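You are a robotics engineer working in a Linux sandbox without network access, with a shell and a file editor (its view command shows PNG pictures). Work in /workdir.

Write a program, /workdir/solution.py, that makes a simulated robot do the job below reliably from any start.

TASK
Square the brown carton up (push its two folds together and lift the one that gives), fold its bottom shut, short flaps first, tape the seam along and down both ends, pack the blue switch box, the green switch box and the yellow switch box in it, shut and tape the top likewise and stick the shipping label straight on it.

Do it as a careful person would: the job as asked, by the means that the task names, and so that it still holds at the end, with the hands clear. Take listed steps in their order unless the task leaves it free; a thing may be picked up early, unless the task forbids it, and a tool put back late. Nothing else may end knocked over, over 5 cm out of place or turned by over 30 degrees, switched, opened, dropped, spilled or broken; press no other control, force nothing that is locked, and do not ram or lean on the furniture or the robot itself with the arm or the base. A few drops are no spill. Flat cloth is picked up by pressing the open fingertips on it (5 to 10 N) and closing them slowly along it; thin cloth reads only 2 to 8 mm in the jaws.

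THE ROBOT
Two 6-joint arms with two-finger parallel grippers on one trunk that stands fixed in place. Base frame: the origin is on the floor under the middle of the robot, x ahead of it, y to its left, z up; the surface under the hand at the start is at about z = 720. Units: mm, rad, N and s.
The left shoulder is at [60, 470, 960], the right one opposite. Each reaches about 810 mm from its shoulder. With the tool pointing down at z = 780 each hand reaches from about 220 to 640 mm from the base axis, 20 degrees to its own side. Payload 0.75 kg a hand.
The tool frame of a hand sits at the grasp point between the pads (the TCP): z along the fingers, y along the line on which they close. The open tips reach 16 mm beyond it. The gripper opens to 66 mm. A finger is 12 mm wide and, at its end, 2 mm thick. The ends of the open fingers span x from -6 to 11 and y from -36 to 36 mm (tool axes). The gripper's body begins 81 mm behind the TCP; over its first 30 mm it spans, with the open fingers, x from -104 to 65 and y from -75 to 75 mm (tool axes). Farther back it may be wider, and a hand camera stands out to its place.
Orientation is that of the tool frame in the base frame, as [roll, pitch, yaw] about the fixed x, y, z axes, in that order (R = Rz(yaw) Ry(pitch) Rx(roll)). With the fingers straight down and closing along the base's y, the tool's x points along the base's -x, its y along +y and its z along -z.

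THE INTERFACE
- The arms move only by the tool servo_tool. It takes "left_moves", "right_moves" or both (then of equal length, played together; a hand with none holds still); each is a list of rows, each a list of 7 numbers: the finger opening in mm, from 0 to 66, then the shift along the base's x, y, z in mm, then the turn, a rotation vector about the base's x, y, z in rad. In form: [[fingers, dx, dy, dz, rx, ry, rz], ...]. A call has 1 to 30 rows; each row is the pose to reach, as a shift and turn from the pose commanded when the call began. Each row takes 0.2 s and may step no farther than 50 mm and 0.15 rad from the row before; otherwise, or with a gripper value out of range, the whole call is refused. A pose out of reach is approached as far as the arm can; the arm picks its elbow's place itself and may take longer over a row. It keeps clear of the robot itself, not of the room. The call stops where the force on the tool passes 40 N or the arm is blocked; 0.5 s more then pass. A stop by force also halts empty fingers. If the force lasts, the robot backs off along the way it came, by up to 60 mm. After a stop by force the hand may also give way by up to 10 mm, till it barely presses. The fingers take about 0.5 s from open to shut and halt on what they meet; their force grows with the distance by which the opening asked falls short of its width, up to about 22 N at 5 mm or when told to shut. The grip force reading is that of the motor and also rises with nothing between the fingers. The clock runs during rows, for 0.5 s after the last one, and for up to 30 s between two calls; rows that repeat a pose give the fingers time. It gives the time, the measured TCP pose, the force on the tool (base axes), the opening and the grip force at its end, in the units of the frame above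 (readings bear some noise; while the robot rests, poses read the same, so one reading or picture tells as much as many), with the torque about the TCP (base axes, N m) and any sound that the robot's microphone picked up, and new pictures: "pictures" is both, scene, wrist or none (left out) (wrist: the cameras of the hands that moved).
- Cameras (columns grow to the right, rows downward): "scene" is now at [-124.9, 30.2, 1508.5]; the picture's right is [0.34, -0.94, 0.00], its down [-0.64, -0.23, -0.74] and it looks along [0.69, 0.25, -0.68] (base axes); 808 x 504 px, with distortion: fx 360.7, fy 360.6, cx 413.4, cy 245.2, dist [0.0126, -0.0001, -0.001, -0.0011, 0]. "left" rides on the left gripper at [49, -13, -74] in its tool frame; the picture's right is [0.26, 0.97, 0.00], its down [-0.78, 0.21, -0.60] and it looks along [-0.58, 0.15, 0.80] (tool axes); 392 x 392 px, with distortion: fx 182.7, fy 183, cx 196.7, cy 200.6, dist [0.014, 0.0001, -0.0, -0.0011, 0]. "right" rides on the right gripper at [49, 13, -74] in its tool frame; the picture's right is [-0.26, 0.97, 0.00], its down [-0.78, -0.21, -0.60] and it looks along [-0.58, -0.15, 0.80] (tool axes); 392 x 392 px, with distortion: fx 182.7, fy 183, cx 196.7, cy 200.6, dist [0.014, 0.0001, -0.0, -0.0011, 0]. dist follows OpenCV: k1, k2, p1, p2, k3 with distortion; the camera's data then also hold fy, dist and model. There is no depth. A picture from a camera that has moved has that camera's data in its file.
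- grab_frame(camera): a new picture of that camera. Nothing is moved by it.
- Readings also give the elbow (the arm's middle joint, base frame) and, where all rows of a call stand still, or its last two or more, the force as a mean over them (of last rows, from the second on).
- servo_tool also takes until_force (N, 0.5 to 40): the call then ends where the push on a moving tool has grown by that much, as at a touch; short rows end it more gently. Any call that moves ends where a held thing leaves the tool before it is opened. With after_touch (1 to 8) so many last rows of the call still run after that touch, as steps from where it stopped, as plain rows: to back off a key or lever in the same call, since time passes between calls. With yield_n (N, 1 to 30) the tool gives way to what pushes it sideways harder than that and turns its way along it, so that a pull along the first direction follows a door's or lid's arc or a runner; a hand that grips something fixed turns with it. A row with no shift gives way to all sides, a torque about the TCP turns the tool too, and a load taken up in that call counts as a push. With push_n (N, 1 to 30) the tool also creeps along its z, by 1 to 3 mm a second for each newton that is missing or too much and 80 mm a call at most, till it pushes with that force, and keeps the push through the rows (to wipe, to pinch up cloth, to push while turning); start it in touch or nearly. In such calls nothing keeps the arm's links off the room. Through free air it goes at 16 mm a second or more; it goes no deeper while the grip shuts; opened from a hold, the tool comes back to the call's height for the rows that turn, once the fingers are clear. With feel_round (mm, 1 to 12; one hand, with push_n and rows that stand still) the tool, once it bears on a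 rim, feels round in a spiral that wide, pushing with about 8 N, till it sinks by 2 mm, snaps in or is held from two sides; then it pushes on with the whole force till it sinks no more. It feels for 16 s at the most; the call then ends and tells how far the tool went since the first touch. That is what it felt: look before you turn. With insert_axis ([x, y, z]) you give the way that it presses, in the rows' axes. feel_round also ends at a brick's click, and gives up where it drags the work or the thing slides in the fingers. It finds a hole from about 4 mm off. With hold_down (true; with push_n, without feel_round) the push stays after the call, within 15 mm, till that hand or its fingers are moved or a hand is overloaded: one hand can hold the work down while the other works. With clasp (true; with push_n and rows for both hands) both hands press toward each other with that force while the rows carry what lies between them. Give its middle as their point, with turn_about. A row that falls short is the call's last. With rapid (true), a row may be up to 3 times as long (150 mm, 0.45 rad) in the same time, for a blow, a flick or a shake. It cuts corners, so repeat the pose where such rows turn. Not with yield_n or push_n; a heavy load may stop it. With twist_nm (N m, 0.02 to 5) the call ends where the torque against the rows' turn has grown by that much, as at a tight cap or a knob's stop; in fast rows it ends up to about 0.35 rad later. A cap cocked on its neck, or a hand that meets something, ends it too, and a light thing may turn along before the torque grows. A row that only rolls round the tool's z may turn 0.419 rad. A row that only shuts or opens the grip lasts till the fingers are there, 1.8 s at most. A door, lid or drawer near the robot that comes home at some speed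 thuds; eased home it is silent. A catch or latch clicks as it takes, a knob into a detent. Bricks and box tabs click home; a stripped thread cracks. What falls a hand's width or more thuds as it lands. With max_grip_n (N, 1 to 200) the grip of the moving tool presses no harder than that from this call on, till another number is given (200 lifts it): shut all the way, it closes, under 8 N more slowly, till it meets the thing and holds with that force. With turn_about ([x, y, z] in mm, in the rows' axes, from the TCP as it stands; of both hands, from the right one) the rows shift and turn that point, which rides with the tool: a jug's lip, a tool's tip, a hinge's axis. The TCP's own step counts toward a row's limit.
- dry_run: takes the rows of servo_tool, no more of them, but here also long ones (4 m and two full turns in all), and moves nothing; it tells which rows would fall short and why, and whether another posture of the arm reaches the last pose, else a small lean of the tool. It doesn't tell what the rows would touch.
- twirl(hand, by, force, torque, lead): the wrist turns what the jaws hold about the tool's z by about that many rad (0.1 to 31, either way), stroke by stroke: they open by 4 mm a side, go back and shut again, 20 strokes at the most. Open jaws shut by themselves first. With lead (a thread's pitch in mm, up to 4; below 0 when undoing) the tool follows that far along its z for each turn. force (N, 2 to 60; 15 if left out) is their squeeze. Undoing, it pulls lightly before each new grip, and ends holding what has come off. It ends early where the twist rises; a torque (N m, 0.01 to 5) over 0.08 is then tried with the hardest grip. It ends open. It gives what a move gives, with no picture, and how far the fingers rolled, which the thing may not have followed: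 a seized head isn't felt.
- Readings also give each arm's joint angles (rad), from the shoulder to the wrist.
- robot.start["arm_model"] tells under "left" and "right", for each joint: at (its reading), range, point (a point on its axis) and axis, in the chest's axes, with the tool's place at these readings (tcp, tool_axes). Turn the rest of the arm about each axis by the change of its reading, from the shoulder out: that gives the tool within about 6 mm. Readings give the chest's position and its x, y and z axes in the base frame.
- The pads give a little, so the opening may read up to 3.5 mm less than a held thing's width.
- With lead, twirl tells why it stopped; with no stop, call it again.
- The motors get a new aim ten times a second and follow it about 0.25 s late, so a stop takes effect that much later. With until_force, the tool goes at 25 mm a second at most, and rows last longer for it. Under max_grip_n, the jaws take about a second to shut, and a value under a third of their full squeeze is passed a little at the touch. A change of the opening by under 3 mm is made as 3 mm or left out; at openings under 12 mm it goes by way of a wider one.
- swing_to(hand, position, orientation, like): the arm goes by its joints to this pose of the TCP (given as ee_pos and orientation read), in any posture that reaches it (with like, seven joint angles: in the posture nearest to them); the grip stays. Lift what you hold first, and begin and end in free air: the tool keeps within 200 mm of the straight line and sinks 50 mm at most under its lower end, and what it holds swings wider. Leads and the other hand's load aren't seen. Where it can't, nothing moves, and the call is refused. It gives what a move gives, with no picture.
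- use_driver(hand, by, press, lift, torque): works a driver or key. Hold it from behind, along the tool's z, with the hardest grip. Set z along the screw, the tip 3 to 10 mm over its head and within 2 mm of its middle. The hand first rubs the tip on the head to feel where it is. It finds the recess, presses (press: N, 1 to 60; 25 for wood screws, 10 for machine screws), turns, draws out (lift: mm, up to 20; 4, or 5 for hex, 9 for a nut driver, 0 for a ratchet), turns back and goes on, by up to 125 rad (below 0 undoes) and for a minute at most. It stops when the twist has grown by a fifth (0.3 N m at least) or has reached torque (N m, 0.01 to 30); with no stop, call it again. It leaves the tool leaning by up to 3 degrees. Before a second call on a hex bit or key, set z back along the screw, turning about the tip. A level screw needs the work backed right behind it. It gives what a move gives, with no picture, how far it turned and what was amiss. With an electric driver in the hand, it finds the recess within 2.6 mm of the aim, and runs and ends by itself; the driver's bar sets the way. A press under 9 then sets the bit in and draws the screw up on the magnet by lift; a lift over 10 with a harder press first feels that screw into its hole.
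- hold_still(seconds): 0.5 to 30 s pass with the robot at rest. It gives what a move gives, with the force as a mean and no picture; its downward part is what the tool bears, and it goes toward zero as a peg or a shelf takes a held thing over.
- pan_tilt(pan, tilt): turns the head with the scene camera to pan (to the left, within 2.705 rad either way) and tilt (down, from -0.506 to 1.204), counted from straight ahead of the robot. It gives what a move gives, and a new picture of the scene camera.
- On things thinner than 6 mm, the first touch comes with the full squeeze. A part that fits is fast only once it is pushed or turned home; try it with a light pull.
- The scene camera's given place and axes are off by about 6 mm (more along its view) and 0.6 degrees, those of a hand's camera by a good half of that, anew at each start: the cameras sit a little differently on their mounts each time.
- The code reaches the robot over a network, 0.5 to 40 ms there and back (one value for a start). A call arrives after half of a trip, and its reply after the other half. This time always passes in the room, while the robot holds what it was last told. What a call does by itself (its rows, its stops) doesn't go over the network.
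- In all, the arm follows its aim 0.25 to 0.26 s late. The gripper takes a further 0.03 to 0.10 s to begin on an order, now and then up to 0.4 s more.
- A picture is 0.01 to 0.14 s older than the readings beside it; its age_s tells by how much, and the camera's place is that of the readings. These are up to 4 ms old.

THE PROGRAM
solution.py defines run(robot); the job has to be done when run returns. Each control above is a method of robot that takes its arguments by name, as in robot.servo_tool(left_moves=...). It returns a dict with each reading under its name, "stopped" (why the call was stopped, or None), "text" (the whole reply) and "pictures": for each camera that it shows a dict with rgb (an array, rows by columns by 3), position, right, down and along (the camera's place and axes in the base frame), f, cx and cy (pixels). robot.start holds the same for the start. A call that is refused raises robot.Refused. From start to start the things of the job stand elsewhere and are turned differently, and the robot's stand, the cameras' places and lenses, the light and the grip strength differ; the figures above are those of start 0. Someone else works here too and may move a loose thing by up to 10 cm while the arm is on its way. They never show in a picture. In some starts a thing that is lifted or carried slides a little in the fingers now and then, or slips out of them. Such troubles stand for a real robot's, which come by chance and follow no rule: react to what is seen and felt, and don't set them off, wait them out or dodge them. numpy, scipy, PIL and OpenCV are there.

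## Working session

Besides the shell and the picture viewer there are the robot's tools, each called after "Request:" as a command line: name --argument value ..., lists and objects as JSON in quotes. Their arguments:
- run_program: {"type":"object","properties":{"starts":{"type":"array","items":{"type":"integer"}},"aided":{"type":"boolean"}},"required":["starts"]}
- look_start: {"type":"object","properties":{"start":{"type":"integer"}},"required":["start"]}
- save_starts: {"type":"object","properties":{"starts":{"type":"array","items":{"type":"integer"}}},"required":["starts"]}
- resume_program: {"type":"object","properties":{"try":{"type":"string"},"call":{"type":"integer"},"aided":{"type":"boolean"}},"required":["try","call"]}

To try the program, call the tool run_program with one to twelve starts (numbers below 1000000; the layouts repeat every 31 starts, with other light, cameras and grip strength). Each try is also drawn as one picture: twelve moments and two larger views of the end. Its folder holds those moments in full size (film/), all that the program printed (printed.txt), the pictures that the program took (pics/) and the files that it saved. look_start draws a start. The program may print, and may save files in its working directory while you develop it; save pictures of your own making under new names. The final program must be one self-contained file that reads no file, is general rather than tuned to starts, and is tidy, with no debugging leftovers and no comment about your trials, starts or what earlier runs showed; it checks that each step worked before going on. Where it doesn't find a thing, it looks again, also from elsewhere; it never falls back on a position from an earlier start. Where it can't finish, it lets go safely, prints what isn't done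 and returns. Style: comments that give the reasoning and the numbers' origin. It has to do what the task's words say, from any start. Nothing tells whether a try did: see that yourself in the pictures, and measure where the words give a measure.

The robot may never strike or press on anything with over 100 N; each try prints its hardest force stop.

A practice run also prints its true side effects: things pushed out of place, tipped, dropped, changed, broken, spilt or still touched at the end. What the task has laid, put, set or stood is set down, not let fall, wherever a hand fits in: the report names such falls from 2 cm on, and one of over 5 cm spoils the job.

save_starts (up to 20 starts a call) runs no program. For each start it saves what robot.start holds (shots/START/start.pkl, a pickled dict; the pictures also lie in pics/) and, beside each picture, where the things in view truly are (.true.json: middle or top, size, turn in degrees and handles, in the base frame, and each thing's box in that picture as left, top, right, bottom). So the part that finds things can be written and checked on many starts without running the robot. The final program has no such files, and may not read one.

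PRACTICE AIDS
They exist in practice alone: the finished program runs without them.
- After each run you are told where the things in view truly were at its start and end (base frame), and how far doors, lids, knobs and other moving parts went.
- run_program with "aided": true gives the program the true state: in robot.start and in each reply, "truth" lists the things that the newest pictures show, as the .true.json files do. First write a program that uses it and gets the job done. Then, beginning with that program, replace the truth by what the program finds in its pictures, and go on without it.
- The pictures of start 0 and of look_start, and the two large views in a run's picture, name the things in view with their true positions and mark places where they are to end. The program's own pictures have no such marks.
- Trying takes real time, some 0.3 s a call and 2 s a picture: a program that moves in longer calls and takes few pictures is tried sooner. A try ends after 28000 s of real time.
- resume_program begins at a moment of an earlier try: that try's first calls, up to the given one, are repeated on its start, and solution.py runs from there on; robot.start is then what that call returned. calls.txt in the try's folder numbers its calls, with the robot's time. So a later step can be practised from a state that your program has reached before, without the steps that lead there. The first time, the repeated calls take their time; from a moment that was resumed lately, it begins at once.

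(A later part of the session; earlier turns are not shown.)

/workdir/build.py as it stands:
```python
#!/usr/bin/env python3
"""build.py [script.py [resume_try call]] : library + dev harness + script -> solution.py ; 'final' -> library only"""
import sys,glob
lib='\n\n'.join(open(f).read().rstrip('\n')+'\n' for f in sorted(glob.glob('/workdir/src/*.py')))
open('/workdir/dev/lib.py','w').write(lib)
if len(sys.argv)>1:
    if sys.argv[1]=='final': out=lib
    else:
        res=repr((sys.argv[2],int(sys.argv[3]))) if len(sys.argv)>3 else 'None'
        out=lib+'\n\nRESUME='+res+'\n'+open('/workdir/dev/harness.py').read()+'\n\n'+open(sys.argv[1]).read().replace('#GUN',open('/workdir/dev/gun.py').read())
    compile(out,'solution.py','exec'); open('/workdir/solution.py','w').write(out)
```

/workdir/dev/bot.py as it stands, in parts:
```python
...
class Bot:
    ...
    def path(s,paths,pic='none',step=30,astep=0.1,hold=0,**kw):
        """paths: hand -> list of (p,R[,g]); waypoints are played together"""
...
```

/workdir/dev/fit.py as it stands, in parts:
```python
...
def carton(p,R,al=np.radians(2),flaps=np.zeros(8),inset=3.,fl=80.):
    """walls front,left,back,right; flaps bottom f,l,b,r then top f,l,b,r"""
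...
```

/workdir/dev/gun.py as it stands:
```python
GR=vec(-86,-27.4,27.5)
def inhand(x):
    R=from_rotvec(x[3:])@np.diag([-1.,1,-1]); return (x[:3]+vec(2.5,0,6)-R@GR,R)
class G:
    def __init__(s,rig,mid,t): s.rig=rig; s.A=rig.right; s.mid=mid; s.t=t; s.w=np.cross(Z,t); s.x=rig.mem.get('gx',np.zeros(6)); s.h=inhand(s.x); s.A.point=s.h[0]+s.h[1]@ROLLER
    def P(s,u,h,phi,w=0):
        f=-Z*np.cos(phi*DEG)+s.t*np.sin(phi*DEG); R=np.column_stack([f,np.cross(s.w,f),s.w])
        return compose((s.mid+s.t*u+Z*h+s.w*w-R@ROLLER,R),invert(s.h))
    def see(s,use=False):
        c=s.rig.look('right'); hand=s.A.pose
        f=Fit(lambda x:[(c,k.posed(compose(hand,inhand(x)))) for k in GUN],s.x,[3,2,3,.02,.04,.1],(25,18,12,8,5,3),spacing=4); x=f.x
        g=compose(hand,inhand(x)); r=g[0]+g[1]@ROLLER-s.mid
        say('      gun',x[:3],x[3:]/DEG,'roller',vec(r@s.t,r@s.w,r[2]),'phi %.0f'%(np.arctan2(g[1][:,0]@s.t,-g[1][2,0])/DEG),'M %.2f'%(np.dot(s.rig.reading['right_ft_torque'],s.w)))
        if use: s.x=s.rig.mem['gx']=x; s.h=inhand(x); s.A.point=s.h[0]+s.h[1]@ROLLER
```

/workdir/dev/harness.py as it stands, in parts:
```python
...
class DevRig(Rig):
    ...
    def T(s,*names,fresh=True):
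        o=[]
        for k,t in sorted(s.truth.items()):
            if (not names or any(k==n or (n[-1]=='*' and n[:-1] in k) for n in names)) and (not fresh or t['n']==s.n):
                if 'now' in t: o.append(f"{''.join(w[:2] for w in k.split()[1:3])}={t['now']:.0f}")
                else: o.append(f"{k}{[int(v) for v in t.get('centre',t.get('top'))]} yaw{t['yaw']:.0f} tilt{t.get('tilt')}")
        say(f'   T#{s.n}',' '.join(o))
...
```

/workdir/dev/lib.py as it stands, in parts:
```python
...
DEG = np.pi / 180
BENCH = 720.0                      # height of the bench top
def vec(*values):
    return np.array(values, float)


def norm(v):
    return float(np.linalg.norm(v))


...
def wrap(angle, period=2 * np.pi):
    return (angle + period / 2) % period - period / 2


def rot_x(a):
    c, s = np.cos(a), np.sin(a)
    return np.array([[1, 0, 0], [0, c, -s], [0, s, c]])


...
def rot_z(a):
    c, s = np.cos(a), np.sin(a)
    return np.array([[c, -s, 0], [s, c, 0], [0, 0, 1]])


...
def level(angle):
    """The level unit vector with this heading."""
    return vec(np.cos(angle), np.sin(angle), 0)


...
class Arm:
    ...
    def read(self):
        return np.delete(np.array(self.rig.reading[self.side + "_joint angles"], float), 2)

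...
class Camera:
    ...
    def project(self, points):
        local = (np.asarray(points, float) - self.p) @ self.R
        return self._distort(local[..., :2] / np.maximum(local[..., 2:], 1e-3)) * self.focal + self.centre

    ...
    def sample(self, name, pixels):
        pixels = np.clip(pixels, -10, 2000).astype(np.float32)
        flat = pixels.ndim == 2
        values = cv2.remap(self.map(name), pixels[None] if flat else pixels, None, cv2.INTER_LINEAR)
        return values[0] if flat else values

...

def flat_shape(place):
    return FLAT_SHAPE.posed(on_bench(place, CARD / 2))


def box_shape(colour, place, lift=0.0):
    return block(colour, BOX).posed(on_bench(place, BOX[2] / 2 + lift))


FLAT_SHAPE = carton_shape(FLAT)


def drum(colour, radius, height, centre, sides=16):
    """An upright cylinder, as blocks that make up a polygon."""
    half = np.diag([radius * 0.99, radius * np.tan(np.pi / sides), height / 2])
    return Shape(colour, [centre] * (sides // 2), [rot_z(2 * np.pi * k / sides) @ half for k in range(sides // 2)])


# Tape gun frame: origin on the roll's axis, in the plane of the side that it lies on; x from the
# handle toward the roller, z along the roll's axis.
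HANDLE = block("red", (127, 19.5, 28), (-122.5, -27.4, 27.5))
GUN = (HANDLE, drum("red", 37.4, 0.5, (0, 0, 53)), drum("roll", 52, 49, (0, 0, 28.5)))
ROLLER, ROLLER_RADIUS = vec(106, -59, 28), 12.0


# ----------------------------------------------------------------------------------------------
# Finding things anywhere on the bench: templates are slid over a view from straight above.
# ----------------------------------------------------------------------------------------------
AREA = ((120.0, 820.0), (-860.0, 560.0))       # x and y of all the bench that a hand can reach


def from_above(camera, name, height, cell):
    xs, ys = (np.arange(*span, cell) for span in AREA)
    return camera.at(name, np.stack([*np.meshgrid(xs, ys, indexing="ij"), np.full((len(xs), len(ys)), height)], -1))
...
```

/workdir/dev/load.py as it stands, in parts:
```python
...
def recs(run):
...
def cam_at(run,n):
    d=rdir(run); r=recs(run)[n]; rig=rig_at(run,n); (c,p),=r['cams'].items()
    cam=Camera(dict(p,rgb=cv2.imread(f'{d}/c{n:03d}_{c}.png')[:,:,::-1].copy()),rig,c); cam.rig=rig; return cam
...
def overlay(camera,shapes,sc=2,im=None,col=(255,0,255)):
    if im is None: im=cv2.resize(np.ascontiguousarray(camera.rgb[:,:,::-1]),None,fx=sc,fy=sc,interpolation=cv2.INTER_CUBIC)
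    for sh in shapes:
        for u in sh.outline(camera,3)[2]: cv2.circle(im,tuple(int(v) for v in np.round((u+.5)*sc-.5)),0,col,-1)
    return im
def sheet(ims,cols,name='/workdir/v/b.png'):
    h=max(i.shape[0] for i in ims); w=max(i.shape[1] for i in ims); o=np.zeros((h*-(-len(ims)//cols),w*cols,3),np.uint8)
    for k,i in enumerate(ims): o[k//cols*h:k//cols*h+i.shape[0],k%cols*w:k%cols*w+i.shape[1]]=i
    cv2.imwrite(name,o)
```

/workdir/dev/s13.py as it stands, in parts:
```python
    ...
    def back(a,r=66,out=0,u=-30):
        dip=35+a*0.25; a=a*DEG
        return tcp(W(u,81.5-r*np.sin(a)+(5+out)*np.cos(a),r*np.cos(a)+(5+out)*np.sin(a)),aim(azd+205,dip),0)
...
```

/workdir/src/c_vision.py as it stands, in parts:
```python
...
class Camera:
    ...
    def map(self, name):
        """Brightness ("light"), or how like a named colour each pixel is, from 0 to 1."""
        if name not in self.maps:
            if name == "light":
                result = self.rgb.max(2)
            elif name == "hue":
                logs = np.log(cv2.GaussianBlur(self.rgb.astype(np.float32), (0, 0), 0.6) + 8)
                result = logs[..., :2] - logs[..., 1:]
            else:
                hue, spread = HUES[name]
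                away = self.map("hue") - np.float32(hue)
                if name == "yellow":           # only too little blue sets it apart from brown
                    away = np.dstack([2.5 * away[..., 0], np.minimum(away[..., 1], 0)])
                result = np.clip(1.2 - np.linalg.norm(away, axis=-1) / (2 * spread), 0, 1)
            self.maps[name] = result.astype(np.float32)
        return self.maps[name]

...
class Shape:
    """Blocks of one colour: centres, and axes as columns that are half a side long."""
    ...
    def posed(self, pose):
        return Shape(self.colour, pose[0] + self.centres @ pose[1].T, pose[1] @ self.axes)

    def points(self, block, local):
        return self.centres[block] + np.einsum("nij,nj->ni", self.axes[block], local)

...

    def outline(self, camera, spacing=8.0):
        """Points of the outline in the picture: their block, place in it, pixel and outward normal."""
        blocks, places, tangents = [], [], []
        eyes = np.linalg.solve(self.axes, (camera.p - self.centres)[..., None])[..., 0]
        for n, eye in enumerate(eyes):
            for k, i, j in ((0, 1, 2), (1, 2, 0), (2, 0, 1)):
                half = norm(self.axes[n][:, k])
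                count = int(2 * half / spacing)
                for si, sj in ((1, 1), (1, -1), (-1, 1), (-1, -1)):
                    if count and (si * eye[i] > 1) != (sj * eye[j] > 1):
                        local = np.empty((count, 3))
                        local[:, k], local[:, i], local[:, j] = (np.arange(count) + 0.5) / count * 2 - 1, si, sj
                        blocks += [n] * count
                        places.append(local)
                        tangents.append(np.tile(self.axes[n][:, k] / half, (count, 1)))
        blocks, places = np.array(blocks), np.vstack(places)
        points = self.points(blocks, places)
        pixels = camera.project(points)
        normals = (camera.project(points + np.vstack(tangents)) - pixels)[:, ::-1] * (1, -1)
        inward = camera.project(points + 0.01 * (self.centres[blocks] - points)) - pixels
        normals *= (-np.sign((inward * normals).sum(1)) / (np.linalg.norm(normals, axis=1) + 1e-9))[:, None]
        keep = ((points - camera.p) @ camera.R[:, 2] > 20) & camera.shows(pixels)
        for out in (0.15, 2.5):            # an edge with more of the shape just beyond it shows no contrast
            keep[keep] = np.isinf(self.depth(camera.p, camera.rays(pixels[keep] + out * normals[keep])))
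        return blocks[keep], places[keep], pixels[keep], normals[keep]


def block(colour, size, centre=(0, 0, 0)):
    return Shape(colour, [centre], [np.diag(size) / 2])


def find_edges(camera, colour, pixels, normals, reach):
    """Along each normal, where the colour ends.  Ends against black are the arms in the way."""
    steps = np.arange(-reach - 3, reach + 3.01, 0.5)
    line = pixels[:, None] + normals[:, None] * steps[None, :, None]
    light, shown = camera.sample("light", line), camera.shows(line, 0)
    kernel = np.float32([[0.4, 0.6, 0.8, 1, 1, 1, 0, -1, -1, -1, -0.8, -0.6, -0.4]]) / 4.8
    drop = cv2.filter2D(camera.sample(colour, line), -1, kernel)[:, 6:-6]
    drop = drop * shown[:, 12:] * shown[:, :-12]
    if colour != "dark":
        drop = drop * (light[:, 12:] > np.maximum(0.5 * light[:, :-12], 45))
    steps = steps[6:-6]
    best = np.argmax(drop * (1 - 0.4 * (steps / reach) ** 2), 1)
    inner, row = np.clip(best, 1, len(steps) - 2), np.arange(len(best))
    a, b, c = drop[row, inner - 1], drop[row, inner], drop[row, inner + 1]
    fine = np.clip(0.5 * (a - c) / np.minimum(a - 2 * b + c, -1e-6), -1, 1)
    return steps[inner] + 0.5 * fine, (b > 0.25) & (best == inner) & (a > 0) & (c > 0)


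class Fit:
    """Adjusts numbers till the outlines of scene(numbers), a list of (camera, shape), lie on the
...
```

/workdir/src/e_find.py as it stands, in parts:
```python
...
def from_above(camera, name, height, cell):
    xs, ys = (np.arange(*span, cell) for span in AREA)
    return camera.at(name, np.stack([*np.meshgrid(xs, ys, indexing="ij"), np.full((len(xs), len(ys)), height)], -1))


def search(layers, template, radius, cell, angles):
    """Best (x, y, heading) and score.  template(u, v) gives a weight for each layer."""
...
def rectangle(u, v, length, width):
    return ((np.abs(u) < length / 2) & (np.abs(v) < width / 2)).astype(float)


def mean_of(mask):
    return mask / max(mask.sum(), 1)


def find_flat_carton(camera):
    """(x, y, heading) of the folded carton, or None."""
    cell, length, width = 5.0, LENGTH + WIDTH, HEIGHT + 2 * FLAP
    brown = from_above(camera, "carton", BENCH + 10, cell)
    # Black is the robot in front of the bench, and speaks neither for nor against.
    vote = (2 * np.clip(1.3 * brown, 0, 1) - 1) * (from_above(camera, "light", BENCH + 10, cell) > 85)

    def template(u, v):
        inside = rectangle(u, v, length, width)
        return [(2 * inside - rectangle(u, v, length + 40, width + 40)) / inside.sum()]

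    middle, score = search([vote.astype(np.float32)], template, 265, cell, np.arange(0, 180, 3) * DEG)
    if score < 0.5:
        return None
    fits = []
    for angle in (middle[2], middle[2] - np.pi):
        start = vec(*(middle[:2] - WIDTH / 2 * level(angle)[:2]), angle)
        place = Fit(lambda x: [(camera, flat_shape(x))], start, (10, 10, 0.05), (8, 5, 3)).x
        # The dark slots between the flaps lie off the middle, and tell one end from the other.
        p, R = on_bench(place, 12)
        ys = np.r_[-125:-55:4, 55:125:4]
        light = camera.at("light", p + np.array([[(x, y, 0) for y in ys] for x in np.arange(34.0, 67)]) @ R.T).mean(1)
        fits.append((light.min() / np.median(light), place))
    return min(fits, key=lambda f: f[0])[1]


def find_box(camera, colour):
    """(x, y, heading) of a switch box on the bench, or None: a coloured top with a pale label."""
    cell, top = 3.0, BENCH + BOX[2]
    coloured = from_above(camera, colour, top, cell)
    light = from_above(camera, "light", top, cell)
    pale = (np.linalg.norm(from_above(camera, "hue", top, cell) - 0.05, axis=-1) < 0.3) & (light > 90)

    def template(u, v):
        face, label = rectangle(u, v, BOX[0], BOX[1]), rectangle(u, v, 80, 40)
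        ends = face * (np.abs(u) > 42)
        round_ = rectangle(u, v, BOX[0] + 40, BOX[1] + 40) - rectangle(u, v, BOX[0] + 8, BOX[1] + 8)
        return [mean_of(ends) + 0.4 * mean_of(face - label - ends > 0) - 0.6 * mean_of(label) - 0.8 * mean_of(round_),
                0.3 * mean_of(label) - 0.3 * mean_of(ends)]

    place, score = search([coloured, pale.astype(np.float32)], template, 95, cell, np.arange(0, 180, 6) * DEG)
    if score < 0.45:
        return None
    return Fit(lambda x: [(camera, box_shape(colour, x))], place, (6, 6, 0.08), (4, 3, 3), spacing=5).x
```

View /workdir/v/b.png

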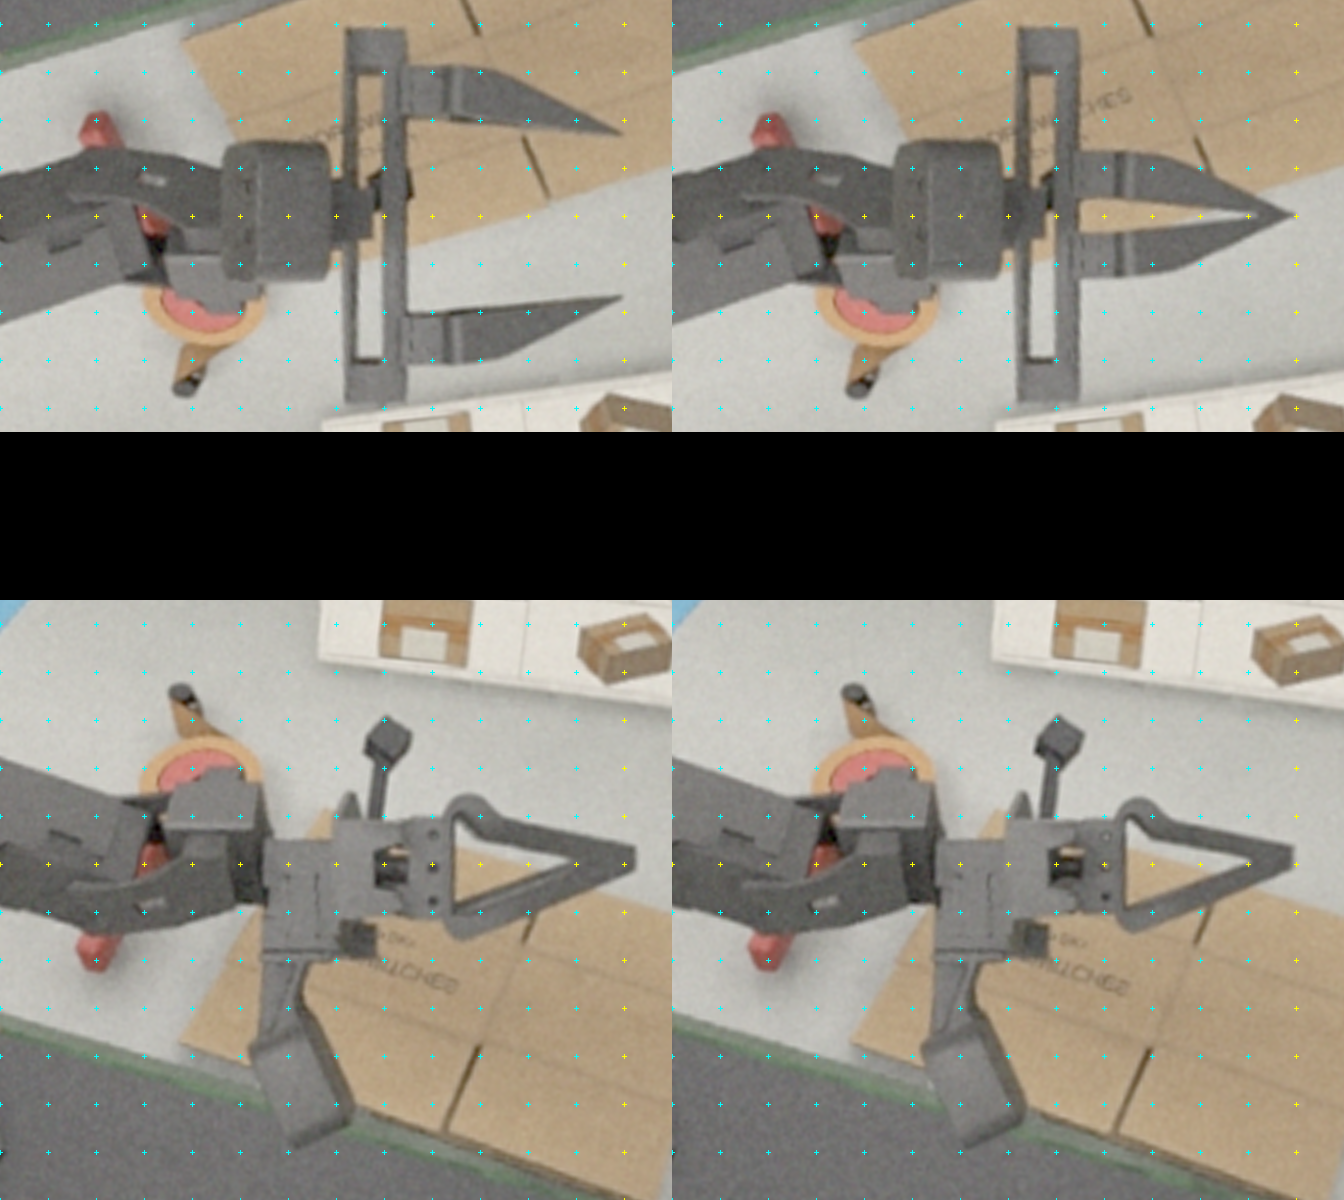

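```bash
cd /workdir; mkdir -p old; cp -r src old/src1; cat > src/d_things.py <<'E'
# ----------------------------------------------------------------------------------------------
# The things of the job, with the sizes measured on them.  A place is (x, y, heading).
# ----------------------------------------------------------------------------------------------
LENGTH, WIDTH, FLAP, CARD = 220.0, 160.0, 80.0, 3.5    # the carton's inside, its flaps, its card
LONG_CREASE, SHORT_CREASE = 51.0, 47.0     # from half height; the long flaps close over the short
FOLDED, SQUARE = 2 * DEG, 90 * DEG         # the angle at a fold; a shut flap has turned by SQUARE too
FRONT, LEFT, BACK, RIGHT = range(4)
BOX = vec(115, 52, 46)
BOXES = ("blue", "green", "yellow")        # in the task's order
LABEL, FEEDER_TOP = vec(114, 76, 0.3), BENCH + 75


def on_bench(place, height=0.0):
    """The pose of a place at this height over the bench."""
    return vec(place[0], place[1], BENCH + height), rot_z(place[2])


class Carton:
    """The carton as last seen.  Its frame lies in its middle: x toward the right (short) wall, y
    toward the back (long) wall, z toward the flaps to be shut next.  It lies on its front wall,
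    or stands "inverted" on the open top flaps, or "upright" on its shut bottom.  Flap angles count
    inward from in line with the wall: the upper four, then the lower four."""

    def __init__(self, stance, place, corner=SQUARE, upper=(0, 0, 0, 0)):
        self.stance, self.place, self.corner = stance, np.array(place, float), corner
        self.flaps = np.r_[upper, [SQUARE * (stance == "upright")] * 4].astype(float)

    def changed(self, **values):
        other = Carton(self.stance, self.place)
        other.__dict__.update(self.__dict__, **values)
        return other

    @property
    def pose(self):
        if self.stance == "lying":
            p, R = on_bench(self.place, CARD + WIDTH / 2 * np.sin(self.corner))
            return p, R @ rot_x(SQUARE)
        return on_bench(self.place, LONG_CREASE + (FLAP if self.stance == "inverted" else CARD / 2))

    def walls(self):
        """For each wall: its middle, direction, inward normal, half length and crease height."""
        slant, normal = level(self.corner), level(self.corner - SQUARE)
        return [(middle - inward * CARD / 2, along, inward, half, crease) for middle, along, inward, half, crease in (
            (-WIDTH / 2 * slant, X, Y, LENGTH / 2, LONG_CREASE), (-LENGTH / 2 * X, slant, normal, WIDTH / 2, SHORT_CREASE),
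            (WIDTH / 2 * slant, X, -Y, LENGTH / 2, LONG_CREASE), (LENGTH / 2 * X, slant, -normal, WIDTH / 2, SHORT_CREASE))]

    def shape(self, pose=None):
        """The four walls, then the eight flaps, which 6 mm slots keep apart."""
        walls = self.walls()
        centres = [middle for middle, *_ in walls]
        axes = [np.column_stack([along * half, Z * crease, inward * CARD / 2]) for _, along, inward, half, crease in walls]
        for n, angle in enumerate(self.flaps):
            (middle, along, inward, half, crease), end = walls[n % 4], Z * (1 if n < 4 else -1)
            out, face = end * np.cos(angle) + inward * np.sin(angle), inward * np.cos(angle) - end * np.sin(angle)
            centres.append(middle + end * crease + out * FLAP / 2)
            axes.append(np.column_stack([along * (half - 3), out * FLAP / 2, face * CARD / 2]))
        return Shape("carton", centres, axes).posed(pose or self.pose)

    def at(self, x, y, height):
        """A point of the standing carton; the height counts from the upper long creases."""
        p, R = self.pose
        return p + R @ vec(x, y, LONG_CREASE + height)


def box_shape(colour, place, lift=0.0):
    return block(colour, BOX).posed(on_bench(place, BOX[2] / 2 + lift))


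def drum(colour, radius, height, centre, sides=16):
    """An upright cylinder, as blocks that make up a polygon."""
    half = np.diag([radius * 0.99, radius * np.tan(np.pi / sides), height / 2])
    return Shape(colour, [centre] * (sides // 2), [rot_z(2 * np.pi * k / sides) @ half for k in range(sides // 2)])


# Tape gun frame: origin on the roll's axis, in the plane of the side that it lies on; x from the
# handle toward the roller, z along the roll's axis.
HANDLE = block("red", (127, 19.5, 28), (-122.5, -27.4, 27.5))
GUN = (HANDLE, drum("red", 37.4, 0.5, (0, 0, 53)), drum("roll", 52, 49, (0, 0, 28.5)))
GUN_BULK = Shape("gun", [(-122, -27, 24), (0, 0, 29), (80, -48, 29)],
                 [np.diag(half) for half in ((65, 12, 22), (52, 52, 29), (40, 26, 29))])
ROLLER, ROLLER_RADIUS = vec(106, -59, 28), 12.0

# The label's frame: its middle, x toward the feeder's back.  The feeder stands 26 mm behind it.
LABEL_SHAPE = block("white", LABEL, (0, 0, FEEDER_TOP - BENCH))
FEEDER_BULK = block("feeder", (122, 122, 75), (26, 0, 37.5))

# The bench, the robot's own table, and the nearest that the instruction board and the wall stand.
FURNITURE = Shape("room", [(500, 0, BENCH - 100), (-195, 0, 635), (820, -170, 900), (1000, 0, 1000)],
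                  [np.diag(half) for half in ((900, 1500, 100), (400, 800, 200), (100, 380, 200), (100, 1500, 600))])
E
python3 - <<'E'
s=open('/workdir/src/c_vision.py').read()
s=s.replace('''            elif name == "hue":''','''            elif name == "white":          # measured against the brightest patches in view
                light = cv2.GaussianBlur(self.rgb.min(2).astype(np.float32), (0, 0), 0.6)
                result = np.clip(light / np.percentile(light, 90), 0, 1.2)
            elif name == "hue":''')
s=s.replace('''    def outline(self, camera, spacing=8.0):''','''    def distance(self, points):
        """From each point to the nearest block; below 0 inside it."""
        half = np.linalg.norm(self.axes, axis=1)
        local = np.einsum("nij,...ni->...nj", self.axes / half[:, None], points[..., None, :] - self.centres)
        beyond = np.abs(local) - half
        return (np.linalg.norm(np.maximum(beyond, 0), axis=-1) + np.minimum(beyond.max(-1), 0)).min(-1)

    def outline(self, camera, spacing=8.0):''')
s=s.replace('''def find_edges(''','''def joined(*shapes):
    return Shape("all", np.vstack([s.centres for s in shapes]), np.vstack([s.axes for s in shapes]))


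def find_edges(''')
open('/workdir/src/c_vision.py','w').write(s)

s=open('/workdir/src/e_find.py').read()
a=s.index('def find_flat_carton'); b=s.index('def find_box')
s=s[:a]+'''def flat_shape(place):
    return Carton("lying", place, FOLDED).shape()


def carton_votes(camera):
    """1 for brown, -1 for any other colour; black is the robot in the way, and has no vote."""
    return (2 * np.clip(1.3 * camera.map("carton"), 0, 1) - 1) * (camera.map("light") > 75)


def find_flat_carton(camera):
    """The place of the folded carton, or None."""
    cell, length, width = 5.0, LENGTH + WIDTH, 2 * (LONG_CREASE + FLAP)

    def template(u, v):
        inside = rectangle(u, v, length, width)
        return [(2 * inside - rectangle(u, v, length + 40, width + 40)) / inside.sum()]

    middle, score = search([from_above(camera, "votes", BENCH + 10, cell)], template, 265, cell, np.arange(0, 180, 3) * DEG)
    if score < 0.5:
        return None
    fits = []
    for angle in (middle[2], middle[2] - np.pi):
        place = Fit(lambda x: [(camera, flat_shape(x))], vec(*middle[:2], angle), (10, 10, 0.05), (8, 5, 3)).x
        # The dark slots between the flaps lie 30 mm off the middle, and tell one end from the other.
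        p, R = on_bench(place, 12)
        ys = np.r_[-125:-55:4, 55:125:4]
        light = camera.at("light", p + np.array([[(x, y, 0) for y in ys] for x in np.arange(-46.0, -13)]) @ R.T).mean(1)
        fits.append((light.min() / np.median(light), place))
    return min(fits, key=lambda f: f[0])[1]


'''+s[b:]
s=s.replace('''def carton_votes(camera):
    """1 for brown, -1 for any other colour; black is the robot in the way, and has no vote."""
    return (2 * np.clip(1.3 * camera.map("carton"), 0, 1) - 1) * (camera.map("light") > 75)


''','')
s=s.replace('"""(x, y, heading) of a switch box on the bench, or None','"""The place of a switch box on the bench, or None')
s+='''

def find_gun(camera):
    """The place of the tape gun on the bench, or None: a red core, and a red handle lower down."""
    cell = 4.0

    def template(u, v):
        radius, handle = np.hypot(u, v), rectangle(u + 125, v + 27, 110, 20)
        return [0.5 * mean_of(radius < 34) - 0.3 * mean_of((radius > 44) & (radius < 60)),
                0.5 * mean_of(handle) - 0.3 * mean_of(rectangle(u + 125, v + 27, 110, 70) - handle)]

    layers = [from_above(camera, "red", BENCH + height, cell) for height in (53, 34)]
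    place, score = search(layers, template, 200, cell, np.arange(0, 360, 6) * DEG)
    if score < 0.45:
        return None
    return Fit(lambda x: [(camera, part.posed(on_bench(x))) for part in GUN], place, (6, 6, 0.06), (5, 4, 3), spacing=5).x


def find_label(camera):
    """The place of the label on its black feeder, or None."""
    cell = 3.0

    def template(u, v):
        rim = rectangle(u, v, *LABEL[:2]) - rectangle(u, v, *LABEL[:2] - 14)
        feeder = rectangle(u - 26, v, 114, 114) * (1 - rectangle(u, v, *LABEL[:2] + 8))
        return [0.5 * mean_of(rim) + 0.5 * mean_of(rectangle(u, v, *LABEL[:2])) - 1.5 * mean_of(feeder)]

    place, score = search([from_above(camera, "white", FEEDER_TOP, cell)], template, 110, cell, np.arange(0, 360, 5) * DEG)
    if score < 0.25:
        return None
    return Fit(lambda x: [(camera, LABEL_SHAPE.posed(on_bench(x)))], place, (5, 5, 0.06), (3, 3, 2), spacing=4).x
'''
open('/workdir/src/e_find.py','w').write(s)
s=open('/workdir/src/c_vision.py').read()
s=s.replace('''            elif name == "hue":''','''            elif name == "votes":          # for brown or against; black, the robot in the way, has none
                result = (2 * np.clip(1.3 * self.map("carton"), 0, 1) - 1) * (self.map("light") > 80)
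            elif name == "hue":''')
open('/workdir/src/c_vision.py','w').write(s)
E
python3 build.py; cat > /tmp/a.py <<'E'
import sys; sys.path.insert(0,'/workdir/dev')
from load import *
import time
for s in (7,11,12,16,19,23,29,2,22,27,28,30):
    c=cam_at(f'049_start{s}',5); T=c.rig.truth; t0=time.time()
    f=find_flat_carton(c); g=find_gun(c); l=find_label(c)
    o=f'{s:2d} '
    t=T['c']; e=vec(*t['centre'])+80*level(t['yaw']*DEG); o+=f" c {f[:2]-e[:2]} {wrap(f[2]-t['yaw']*DEG)/DEG:.1f}"
    t=T['red tape gun']; e=vec(*t['centre'])+rot_z(t['yaw']*DEG)@vec(39,8,0); o+=f" g {g[:2]-e[:2]} {wrap(g[2]-t['yaw']*DEG)/DEG:.1f}" if g is not None else ' g None'
    t=T['shipping label']; o+=f" l {l[:2]-t['centre'][:2]} {wrap(l[2]-(t['yaw']+90)*DEG)/DEG:.1f}" if l is not None else ' l None'
    print(o,'%.1fs'%(time.time()-t0))
E
python3 /tmp/a.py
```

```text
 7  c [ 1.3 -6. ] -0.3 g [ 4.9 -5.8] -0.2 l [-1.7 -4.4] 178.4 1.8sTraceback (most recent call last):
  File "/tmp/a.py", line 8, in <module>
    t=T['c']; e=vec(*t['centre'])+80*level(t['yaw']*DEG); o+=f" c {f[:2]-e[:2]} {wrap(f[2]-t['yaw']*DEG)/DEG:.1f}"
      ~^^^^^
KeyError: 'c'
```

```bash
cd /workdir; python3 - <<'E'
s=open('/workdir/src/e_find.py').read()
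s=s.replace('''    """The place of the label on its black feeder, or None."""''','''    """The place of the label on its black feeder, or None.  The feeder hands it toward the robot."""''')
s=s.replace('''template, 110, cell, np.arange(0, 360, 5) * DEG)''','''template, 110, cell, np.arange(-80, 81, 5) * DEG)''')
s=s.replace("rectangle(u - 26, v, 114, 114)","rectangle(u - 15, v, 140, 114)")
open('/workdir/src/e_find.py','w').write(s)
E
python3 build.py; cat > /tmp/a.py <<'E'
import sys; sys.path.insert(0,'/workdir/dev')
from load import *
import time
ims=[]
for s in (7,11,12,16,19,23,29,2,22,27,28,30):
    c=cam_at(f'049_start{s}',5); T=c.rig.truth; t0=time.time()
    f=find_flat_carton(c); g=find_gun(c); l=find_label(c)
    o=f'{s:2d} '
    t=T.get('c')
    if t: e=vec(*t['centre'])+80*level(t['yaw']*DEG); o+=f" c {f[:2]-e[:2]} {wrap(f[2]-t['yaw']*DEG)/DEG:.1f}"
    t=T['red tape gun']; e=vec(*t['centre'])+rot_z(t['yaw']*DEG)@vec(39,8,0); o+=f" g {g[:2]-e[:2]} {wrap(g[2]-t['yaw']*DEG)/DEG:.1f}" if g is not None else ' g None'
    t=T['shipping label']; o+=f" l {l[:2]-t['centre'][:2]} {wrap(l[2]-(t['yaw']+90)*DEG)/DEG:.1f}" if l is not None else ' l None'
    print(o,'%.1fs'%(time.time()-t0))
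E
python3 /tmp/a.py
```

```text
 7  c [ 1.3 -6. ] -0.3 g [ 4.9 -5.8] -0.2 l [ 1.3 -4.8] -1.5 1.4sTraceback (most recent call last):
  File "/tmp/a.py", line 11, in <module>
    t=T['red tape gun']; e=vec(*t['centre'])+rot_z(t['yaw']*DEG)@vec(39,8,0); o+=f" g {g[:2]-e[:2]} {wrap(g[2]-t['yaw']*DEG)/DEG:.1f}" if g is not None else ' g None'
      ~^^^^^^^^^^^^^^^^
KeyError: 'red tape gun'
```

```bash
cd /workdir; cat > /tmp/a.py <<'E'
import sys; sys.path.insert(0,'/workdir/dev')
from load import *
import time
ims=[]
for s in (7,11,12,16,19,23,29,2,22,27,28,30):
    c=cam_at(f'049_start{s}',5); T=c.rig.truth; t0=time.time()
    f=find_flat_carton(c); g=find_gun(c); l=find_label(c)
    o=f'{s:2d} '
    t=T.get('c')
    if t: e=vec(*t['centre'])+80*level(t['yaw']*DEG); o+=f" c {f[:2]-e[:2]} {wrap(f[2]-t['yaw']*DEG)/DEG:.1f}"
    t=T.get('red tape gun')
    if t: e=vec(*t['centre'])+rot_z(t['yaw']*DEG)@vec(39,8,0); o+=f" g {g[:2]-e[:2]} {wrap(g[2]-t['yaw']*DEG)/DEG:.1f}" if g is not None else ' g None'
    t=T.get('shipping label')
    if t: o+=f" l {l[:2]-t['centre'][:2]} {wrap(l[2]-(t['yaw']+90)*DEG)/DEG:.1f}" if l is not None else ' l None'
    print(o,'%.1fs'%(time.time()-t0))
    if s in (11,16,22,30): ims.append(overlay(c,[flat_shape(f),LABEL_SHAPE.posed(on_bench(l))]+[k.posed(on_bench(g)) for k in GUN],2)[250:650,450:1350])
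sheet(ims,2)
E
python3 /tmp/a.py
```

```text
 7  c [ 1.3 -6. ] -0.3 g [ 4.9 -5.8] -0.2 l [ 1.3 -4.8] -1.5 1.2s
11  l [-0.9 -6.5] -1.1 1.3s
12  c [2.7 9.6] -0.2 g [-0.  10.9] -0.3 l [11.  11.1] -1.5 1.2s
16  g [ 0.6 16.8] -0.9 l [4.4 7.9] -0.4 1.1s
19  c [-3.6  3.2] 0.0 g [-8.9  5.6] -0.4 l [-3.  1.] 2.0 1.7s
23  c [16.2  0. ] 0.1 g [17.4 -2.3] 0.2 l [18.3  0.8] -1.6 1.5s
29  g [ 4.1 17.5] 1.0 l [ 200.5 -217. ] 23.0 1.6s
 2  c [ 3.6 -8.5] -0.4 g [  4.3 -10.9] -0.3 l [ 1.4 -7.4] 0.5 1.0s
22  c [ 1.4 -7.5] -0.4 g [  1.3 -13. ] 0.3 l [  199.9 -1114.6] 9.6 1.0s
27  c [-18.9   2.5] -0.5 g [-20.8   3.9] -0.4 l [-22.  -1.] 1.0 1.0s
28  c [-13.4  -2.6] 0.7 g [-11.    0.8] 0.6 l [-18.8  -7.1] 0.8 0.9s
30  c [24.2  5.3] 0.4 g [ 18.1 -11.2] -6.7 l [ 155.  -923.9] -14.5 1.3s
```

View /workdir/v/b.png

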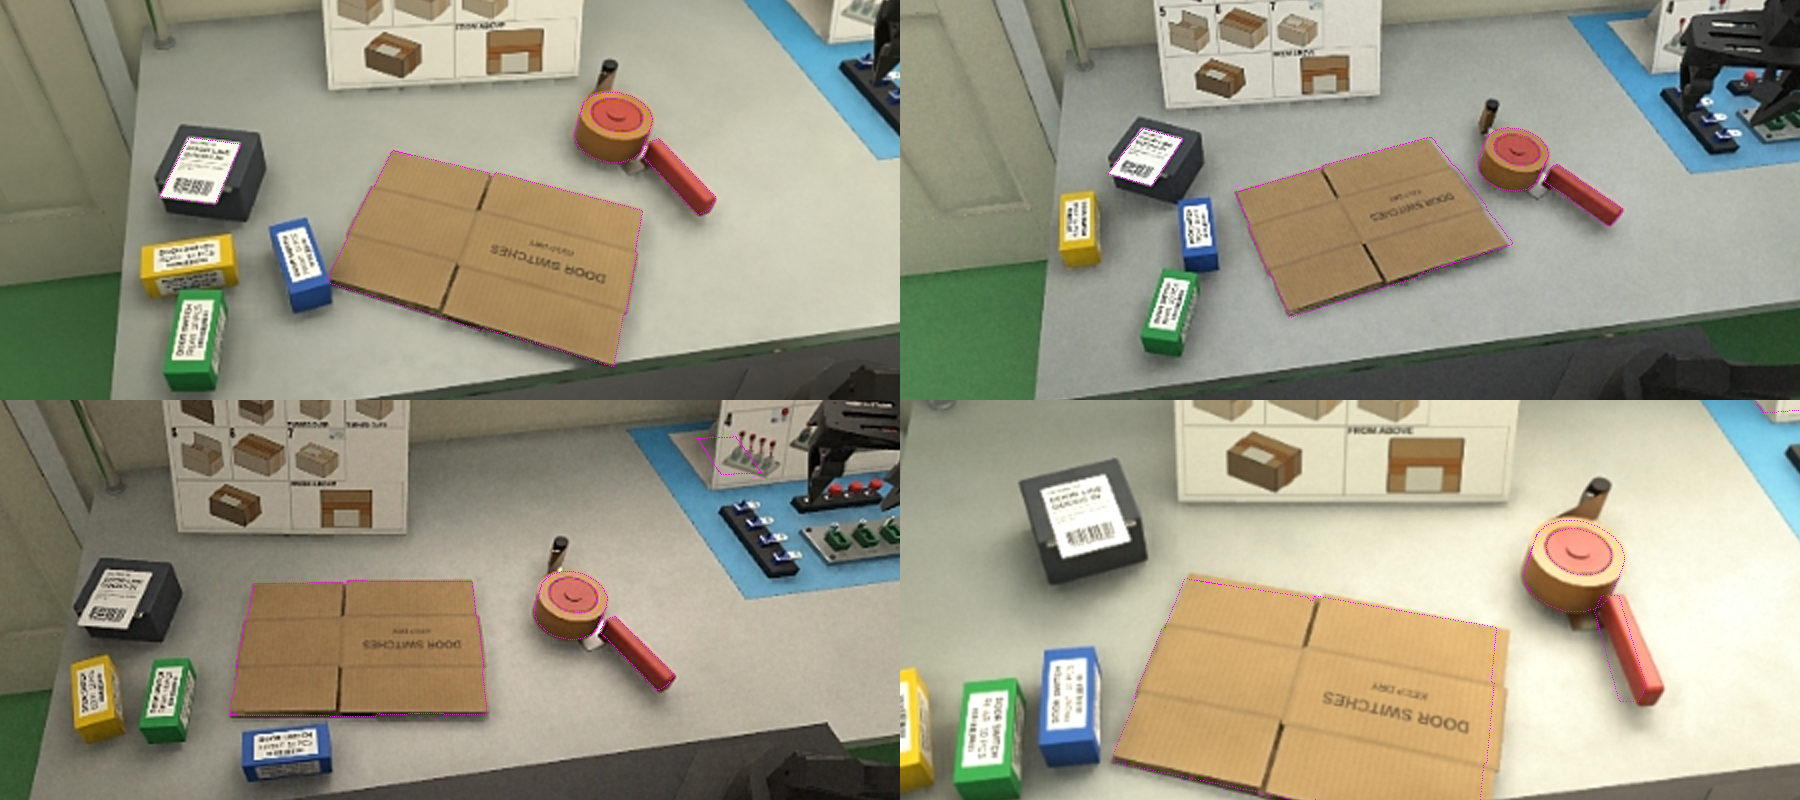

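```bash
cd /workdir; python3 - <<'E'
s=open('/workdir/src/e_find.py').read()
a=s.index('    cell = 3.0\n\n    def template(u, v):\n        rim')
s=s[:a]+'''    cell = 3.0
    light, white = (from_above(camera, name, FEEDER_TOP, cell) for name in ("light", "white"))
    black = np.clip(3 - 4.5 * light / np.median(light), 0, 1)

    def template(u, v):
        label = rectangle(u, v, *LABEL[:2])
        feeder = rectangle(u - 15, v, 140, 114) * (1 - rectangle(u, v, *LABEL[:2] + 8))
        return [0.5 * mean_of(label), mean_of(feeder) - 0.7 * mean_of(label)]

    place, score = search([white, black], template, 110, cell, np.arange(-80, 81, 5) * DEG)
    if score < 0.8:
        return None
    return Fit(lambda x: [(camera, LABEL_SHAPE.posed(on_bench(x)))], place, (5, 5, 0.06), (3, 3, 2), spacing=4).x


# ----------------------------------------------------------------------------------------------
# Finding the opened carton again near where it should be.
# ----------------------------------------------------------------------------------------------
def agreement(camera, shape, shifts=np.zeros((1, 3))):
    """For each shift of the shape, from -1 to 1: is it brown inside its outline, and not outside?"""
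    blocks, places, pixels, normals = shape.outline(camera, 12)
    if len(pixels) < 10:
        return np.full(len(shifts), -1.0)
    edge = camera.project(shape.points(blocks, places) + shifts[:, None])
    return sum(camera.sample("votes", edge - way * normals) - camera.sample("votes", edge + way * normals)
               for way in (3, 9)).mean(1) / 4


def refit(cameras, carton, corner=0.0, flaps=0.0, place=(10, 10, 0.08), reaches=(9, 6, 4, 3)):
    """The carton fitted to pictures, and the fit; the arguments tell how far its numbers may be off."""
    def state(x):
        return carton.changed(place=x[:3], corner=x[3], flaps=x[4:])

    start = np.r_[carton.place, carton.corner, carton.flaps]
    spread = np.r_[place, corner, np.broadcast_to(flaps, 8)]
    free = np.eye(len(start))[spread > 0]

    def scene(x):
        shape = state(start + x @ free).shape()
        return [(camera, shape) for camera in cameras]

    fit = Fit(scene, np.zeros(len(free)), spread[spread > 0], reaches, spacing=6)
    return state(start + fit.x @ free), fit


def find_carton(camera, carton, corners=None, flaps=0.0, within=130.0, turn=40):
    """The carton, looked for within so many mm and degrees of where it was, or None.  `corners`
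    are the corner angles to try, if that angle is unknown."""
    steps = np.arange(-within, within + 1, 13.0)
    shifts = np.array([(x, y, 0) for x in steps for y in steps])
    guesses = []
    for corner in corners or [carton.corner]:
        for angle in np.arange(-turn, turn + 1, 8) * DEG:
            guess = carton.changed(place=carton.place + angle * Z, corner=corner)
            scores = agreement(camera, guess.shape(), shifts)
            guesses.append((scores.max(), guess.changed(place=guess.place + shifts[scores.argmax()])))
    best = [guess for _, guess in sorted(guesses, key=lambda g: -g[0])[:4]]
    found, fit = max((refit([camera], guess, 0.2 * bool(corners), flaps) for guess in best), key=lambda f: f[1].share)
    found.share = fit.share
    return found if fit.share > 0.35 else None
'''
open('/workdir/src/e_find.py','w').write(s)
E
python3 build.py; python3 /tmp/a.py | sed 's/.* l / l /' | tr '\n' ' '; cat > /tmp/b.py <<'E'
import sys; sys.path.insert(0,'/workdir/dev')
from load import *
import time
ims=[]
for run,n,st,g,cs in (('017_start1',94,'lying',(380,-180,-80*DEG),[a*DEG for a in (30,50,70,90,110)]),('029_start1',136,'inverted',(430,-260,-70*DEG),[a*DEG for a in (60,75,90,105)]),('038_start1',184,'inverted',(400,-200,-80*DEG),None)):
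    n=max(k for k,r in recs(run).items() if 'scene' in r['cams'] and k<=n)
    c=cam_at(run,n); k=Carton(st,g,upper=[SQUARE*(run[:3]=='038')]*4); t0=time.time()
    f=find_carton(c,k,cs); T=c.rig.truth
    print(n,f.place/(1,1,DEG),f.corner/DEG,f.share,'%.1fs'%(time.time()-t0),[(q,T[q]['centre'],T[q].get('now'),T[q]['yaw']) for q in ('c','c back wall','c left wall') if q in T], f.shape().centres[[0,2,1]].tolist().__repr__()[:0],f.shape().centres[:3].round().tolist())
    ims.append(overlay(c,[f.shape()],2)[200:760,560:1160])
sheet(ims,3)
E
python3 /tmp/b.py
```

```text
 l [-1.7 -4.4] -1.6 1.1s  l [-3.2 -6.6] -1.5 1.1s  l [11. 13.] 3.0 1.3s  l [2.8 8.9] -0.9 1.5s  l [-3.  1.] 2.0 1.3s  l [17.  1.] 3.0 1.1s  l [-10.4   8.3] -1.7 1.2s  l [ 1.4 -7.4] 0.5 1.4s  l [-1.2 -5.8] 0.0 1.2s  l [-22.  -1.] 1.0 1.1s  l [-21.7  -6.5] 0.7 1.1s  l [38.  4.] 2.1 1.1s Traceback (most recent call last):
  File "/tmp/b.py", line 9, in <module>
    print(n,f.place/(1,1,DEG),f.corner/DEG,f.share,'%.1fs'%(time.time()-t0),[(q,T[q]['centre'],T[q].get('now'),T[q]['yaw']) for q in ('c','c back wall','c left wall') if q in T], f.shape().centres[[0,2,1]].tolist().__repr__()[:0],f.shape().centres[:3].round().tolist())
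                                                                                                               ~~~~^^^^^^^
KeyError: 'yaw'
```

View /workdir/v/b.png

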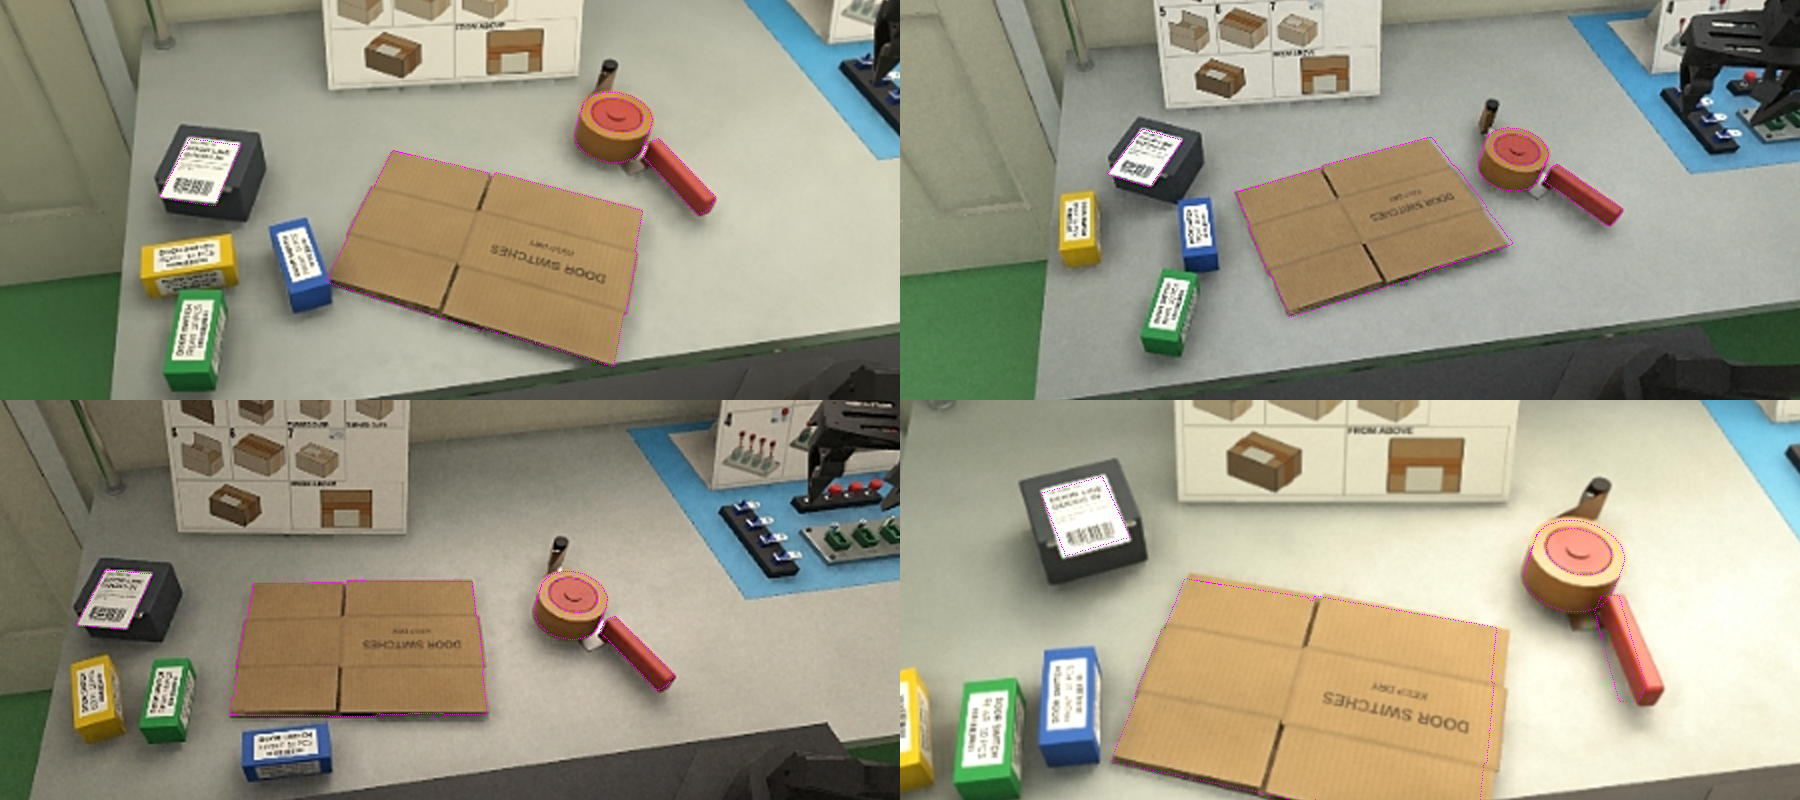

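```bash
cd /workdir; rm v/b.png; sed -i "s/T\[q\]\['yaw'\]/T[q].get('yaw')/" /tmp/b.py; python3 /tmp/b.py
```

```text
94 [ 396.8 -241.8  -87.7] 77.76739704481102 0.9710144927536232 0.7s [('c', [390.0, -223.0, 722.0], None, -88.0), ('c back wall', [392.0, -258.0, 881.0], 102.9, None), ('c left wall', [387.0, -129.0, 802.0], 77.1, None)]  [[396.0, -225.0, 722.0], [392.0, -130.0, 802.0], [397.0, -259.0, 882.0]]Traceback (most recent call last):
  File "/tmp/b.py", line 6, in <module>
    n=max(k for k,r in recs(run).items() if 'scene' in r['cams'] and k<=n)
ValueError: max() iterable argument is empty
```

View /workdir/v/b.png

```text
The path /workdir/v/b.png does not exist. Please provide a valid path.
```

```bash
cd /workdir; sed -i "s/ and k<=n)/)/" /tmp/b.py; python3 /tmp/b.py
```

```text
112 [ 398.6 -274.2  -82.1] 38.60668451994214 0.6038647342995169 0.9s [('c', [384.0, -211.0, 722.0], None, -82.0), ('c back wall', [400.0, -334.0, 827.0], 140.8, None), ('c left wall', [377.0, -162.0, 776.0], 39.2, None)]  [[390.0, -212.0, 722.0], [383.0, -164.0, 775.0], [407.0, -336.0, 825.0]]
157 [ 401.6 -226.3  -23. ] 47.85005634270525 0.676056338028169 0.8s [('c', [306.0, -261.0, 857.0], None, -26.0), ('c back wall', [453.0, -190.0, 859.0], 129.0, None), ('c left wall', [280.0, -175.0, 849.0], 51.0, None)]  [[328.0, -262.0, 851.0], [300.0, -182.0, 851.0], [475.0, -191.0, 851.0]]
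183 [ 401.  -237.4  -97.3] 90.0 0.8409090909090909 0.4s [('c', [315.0, -226.0, 851.0], None, -98.0), ('c back wall', [477.0, -246.0, 851.0], 89.6, None), ('c left wall', [411.0, -126.0, 851.0], 90.4, None)]  [[320.0, -227.0, 851.0], [415.0, -127.0, 851.0], [482.0, -248.0, 851.0]]
```

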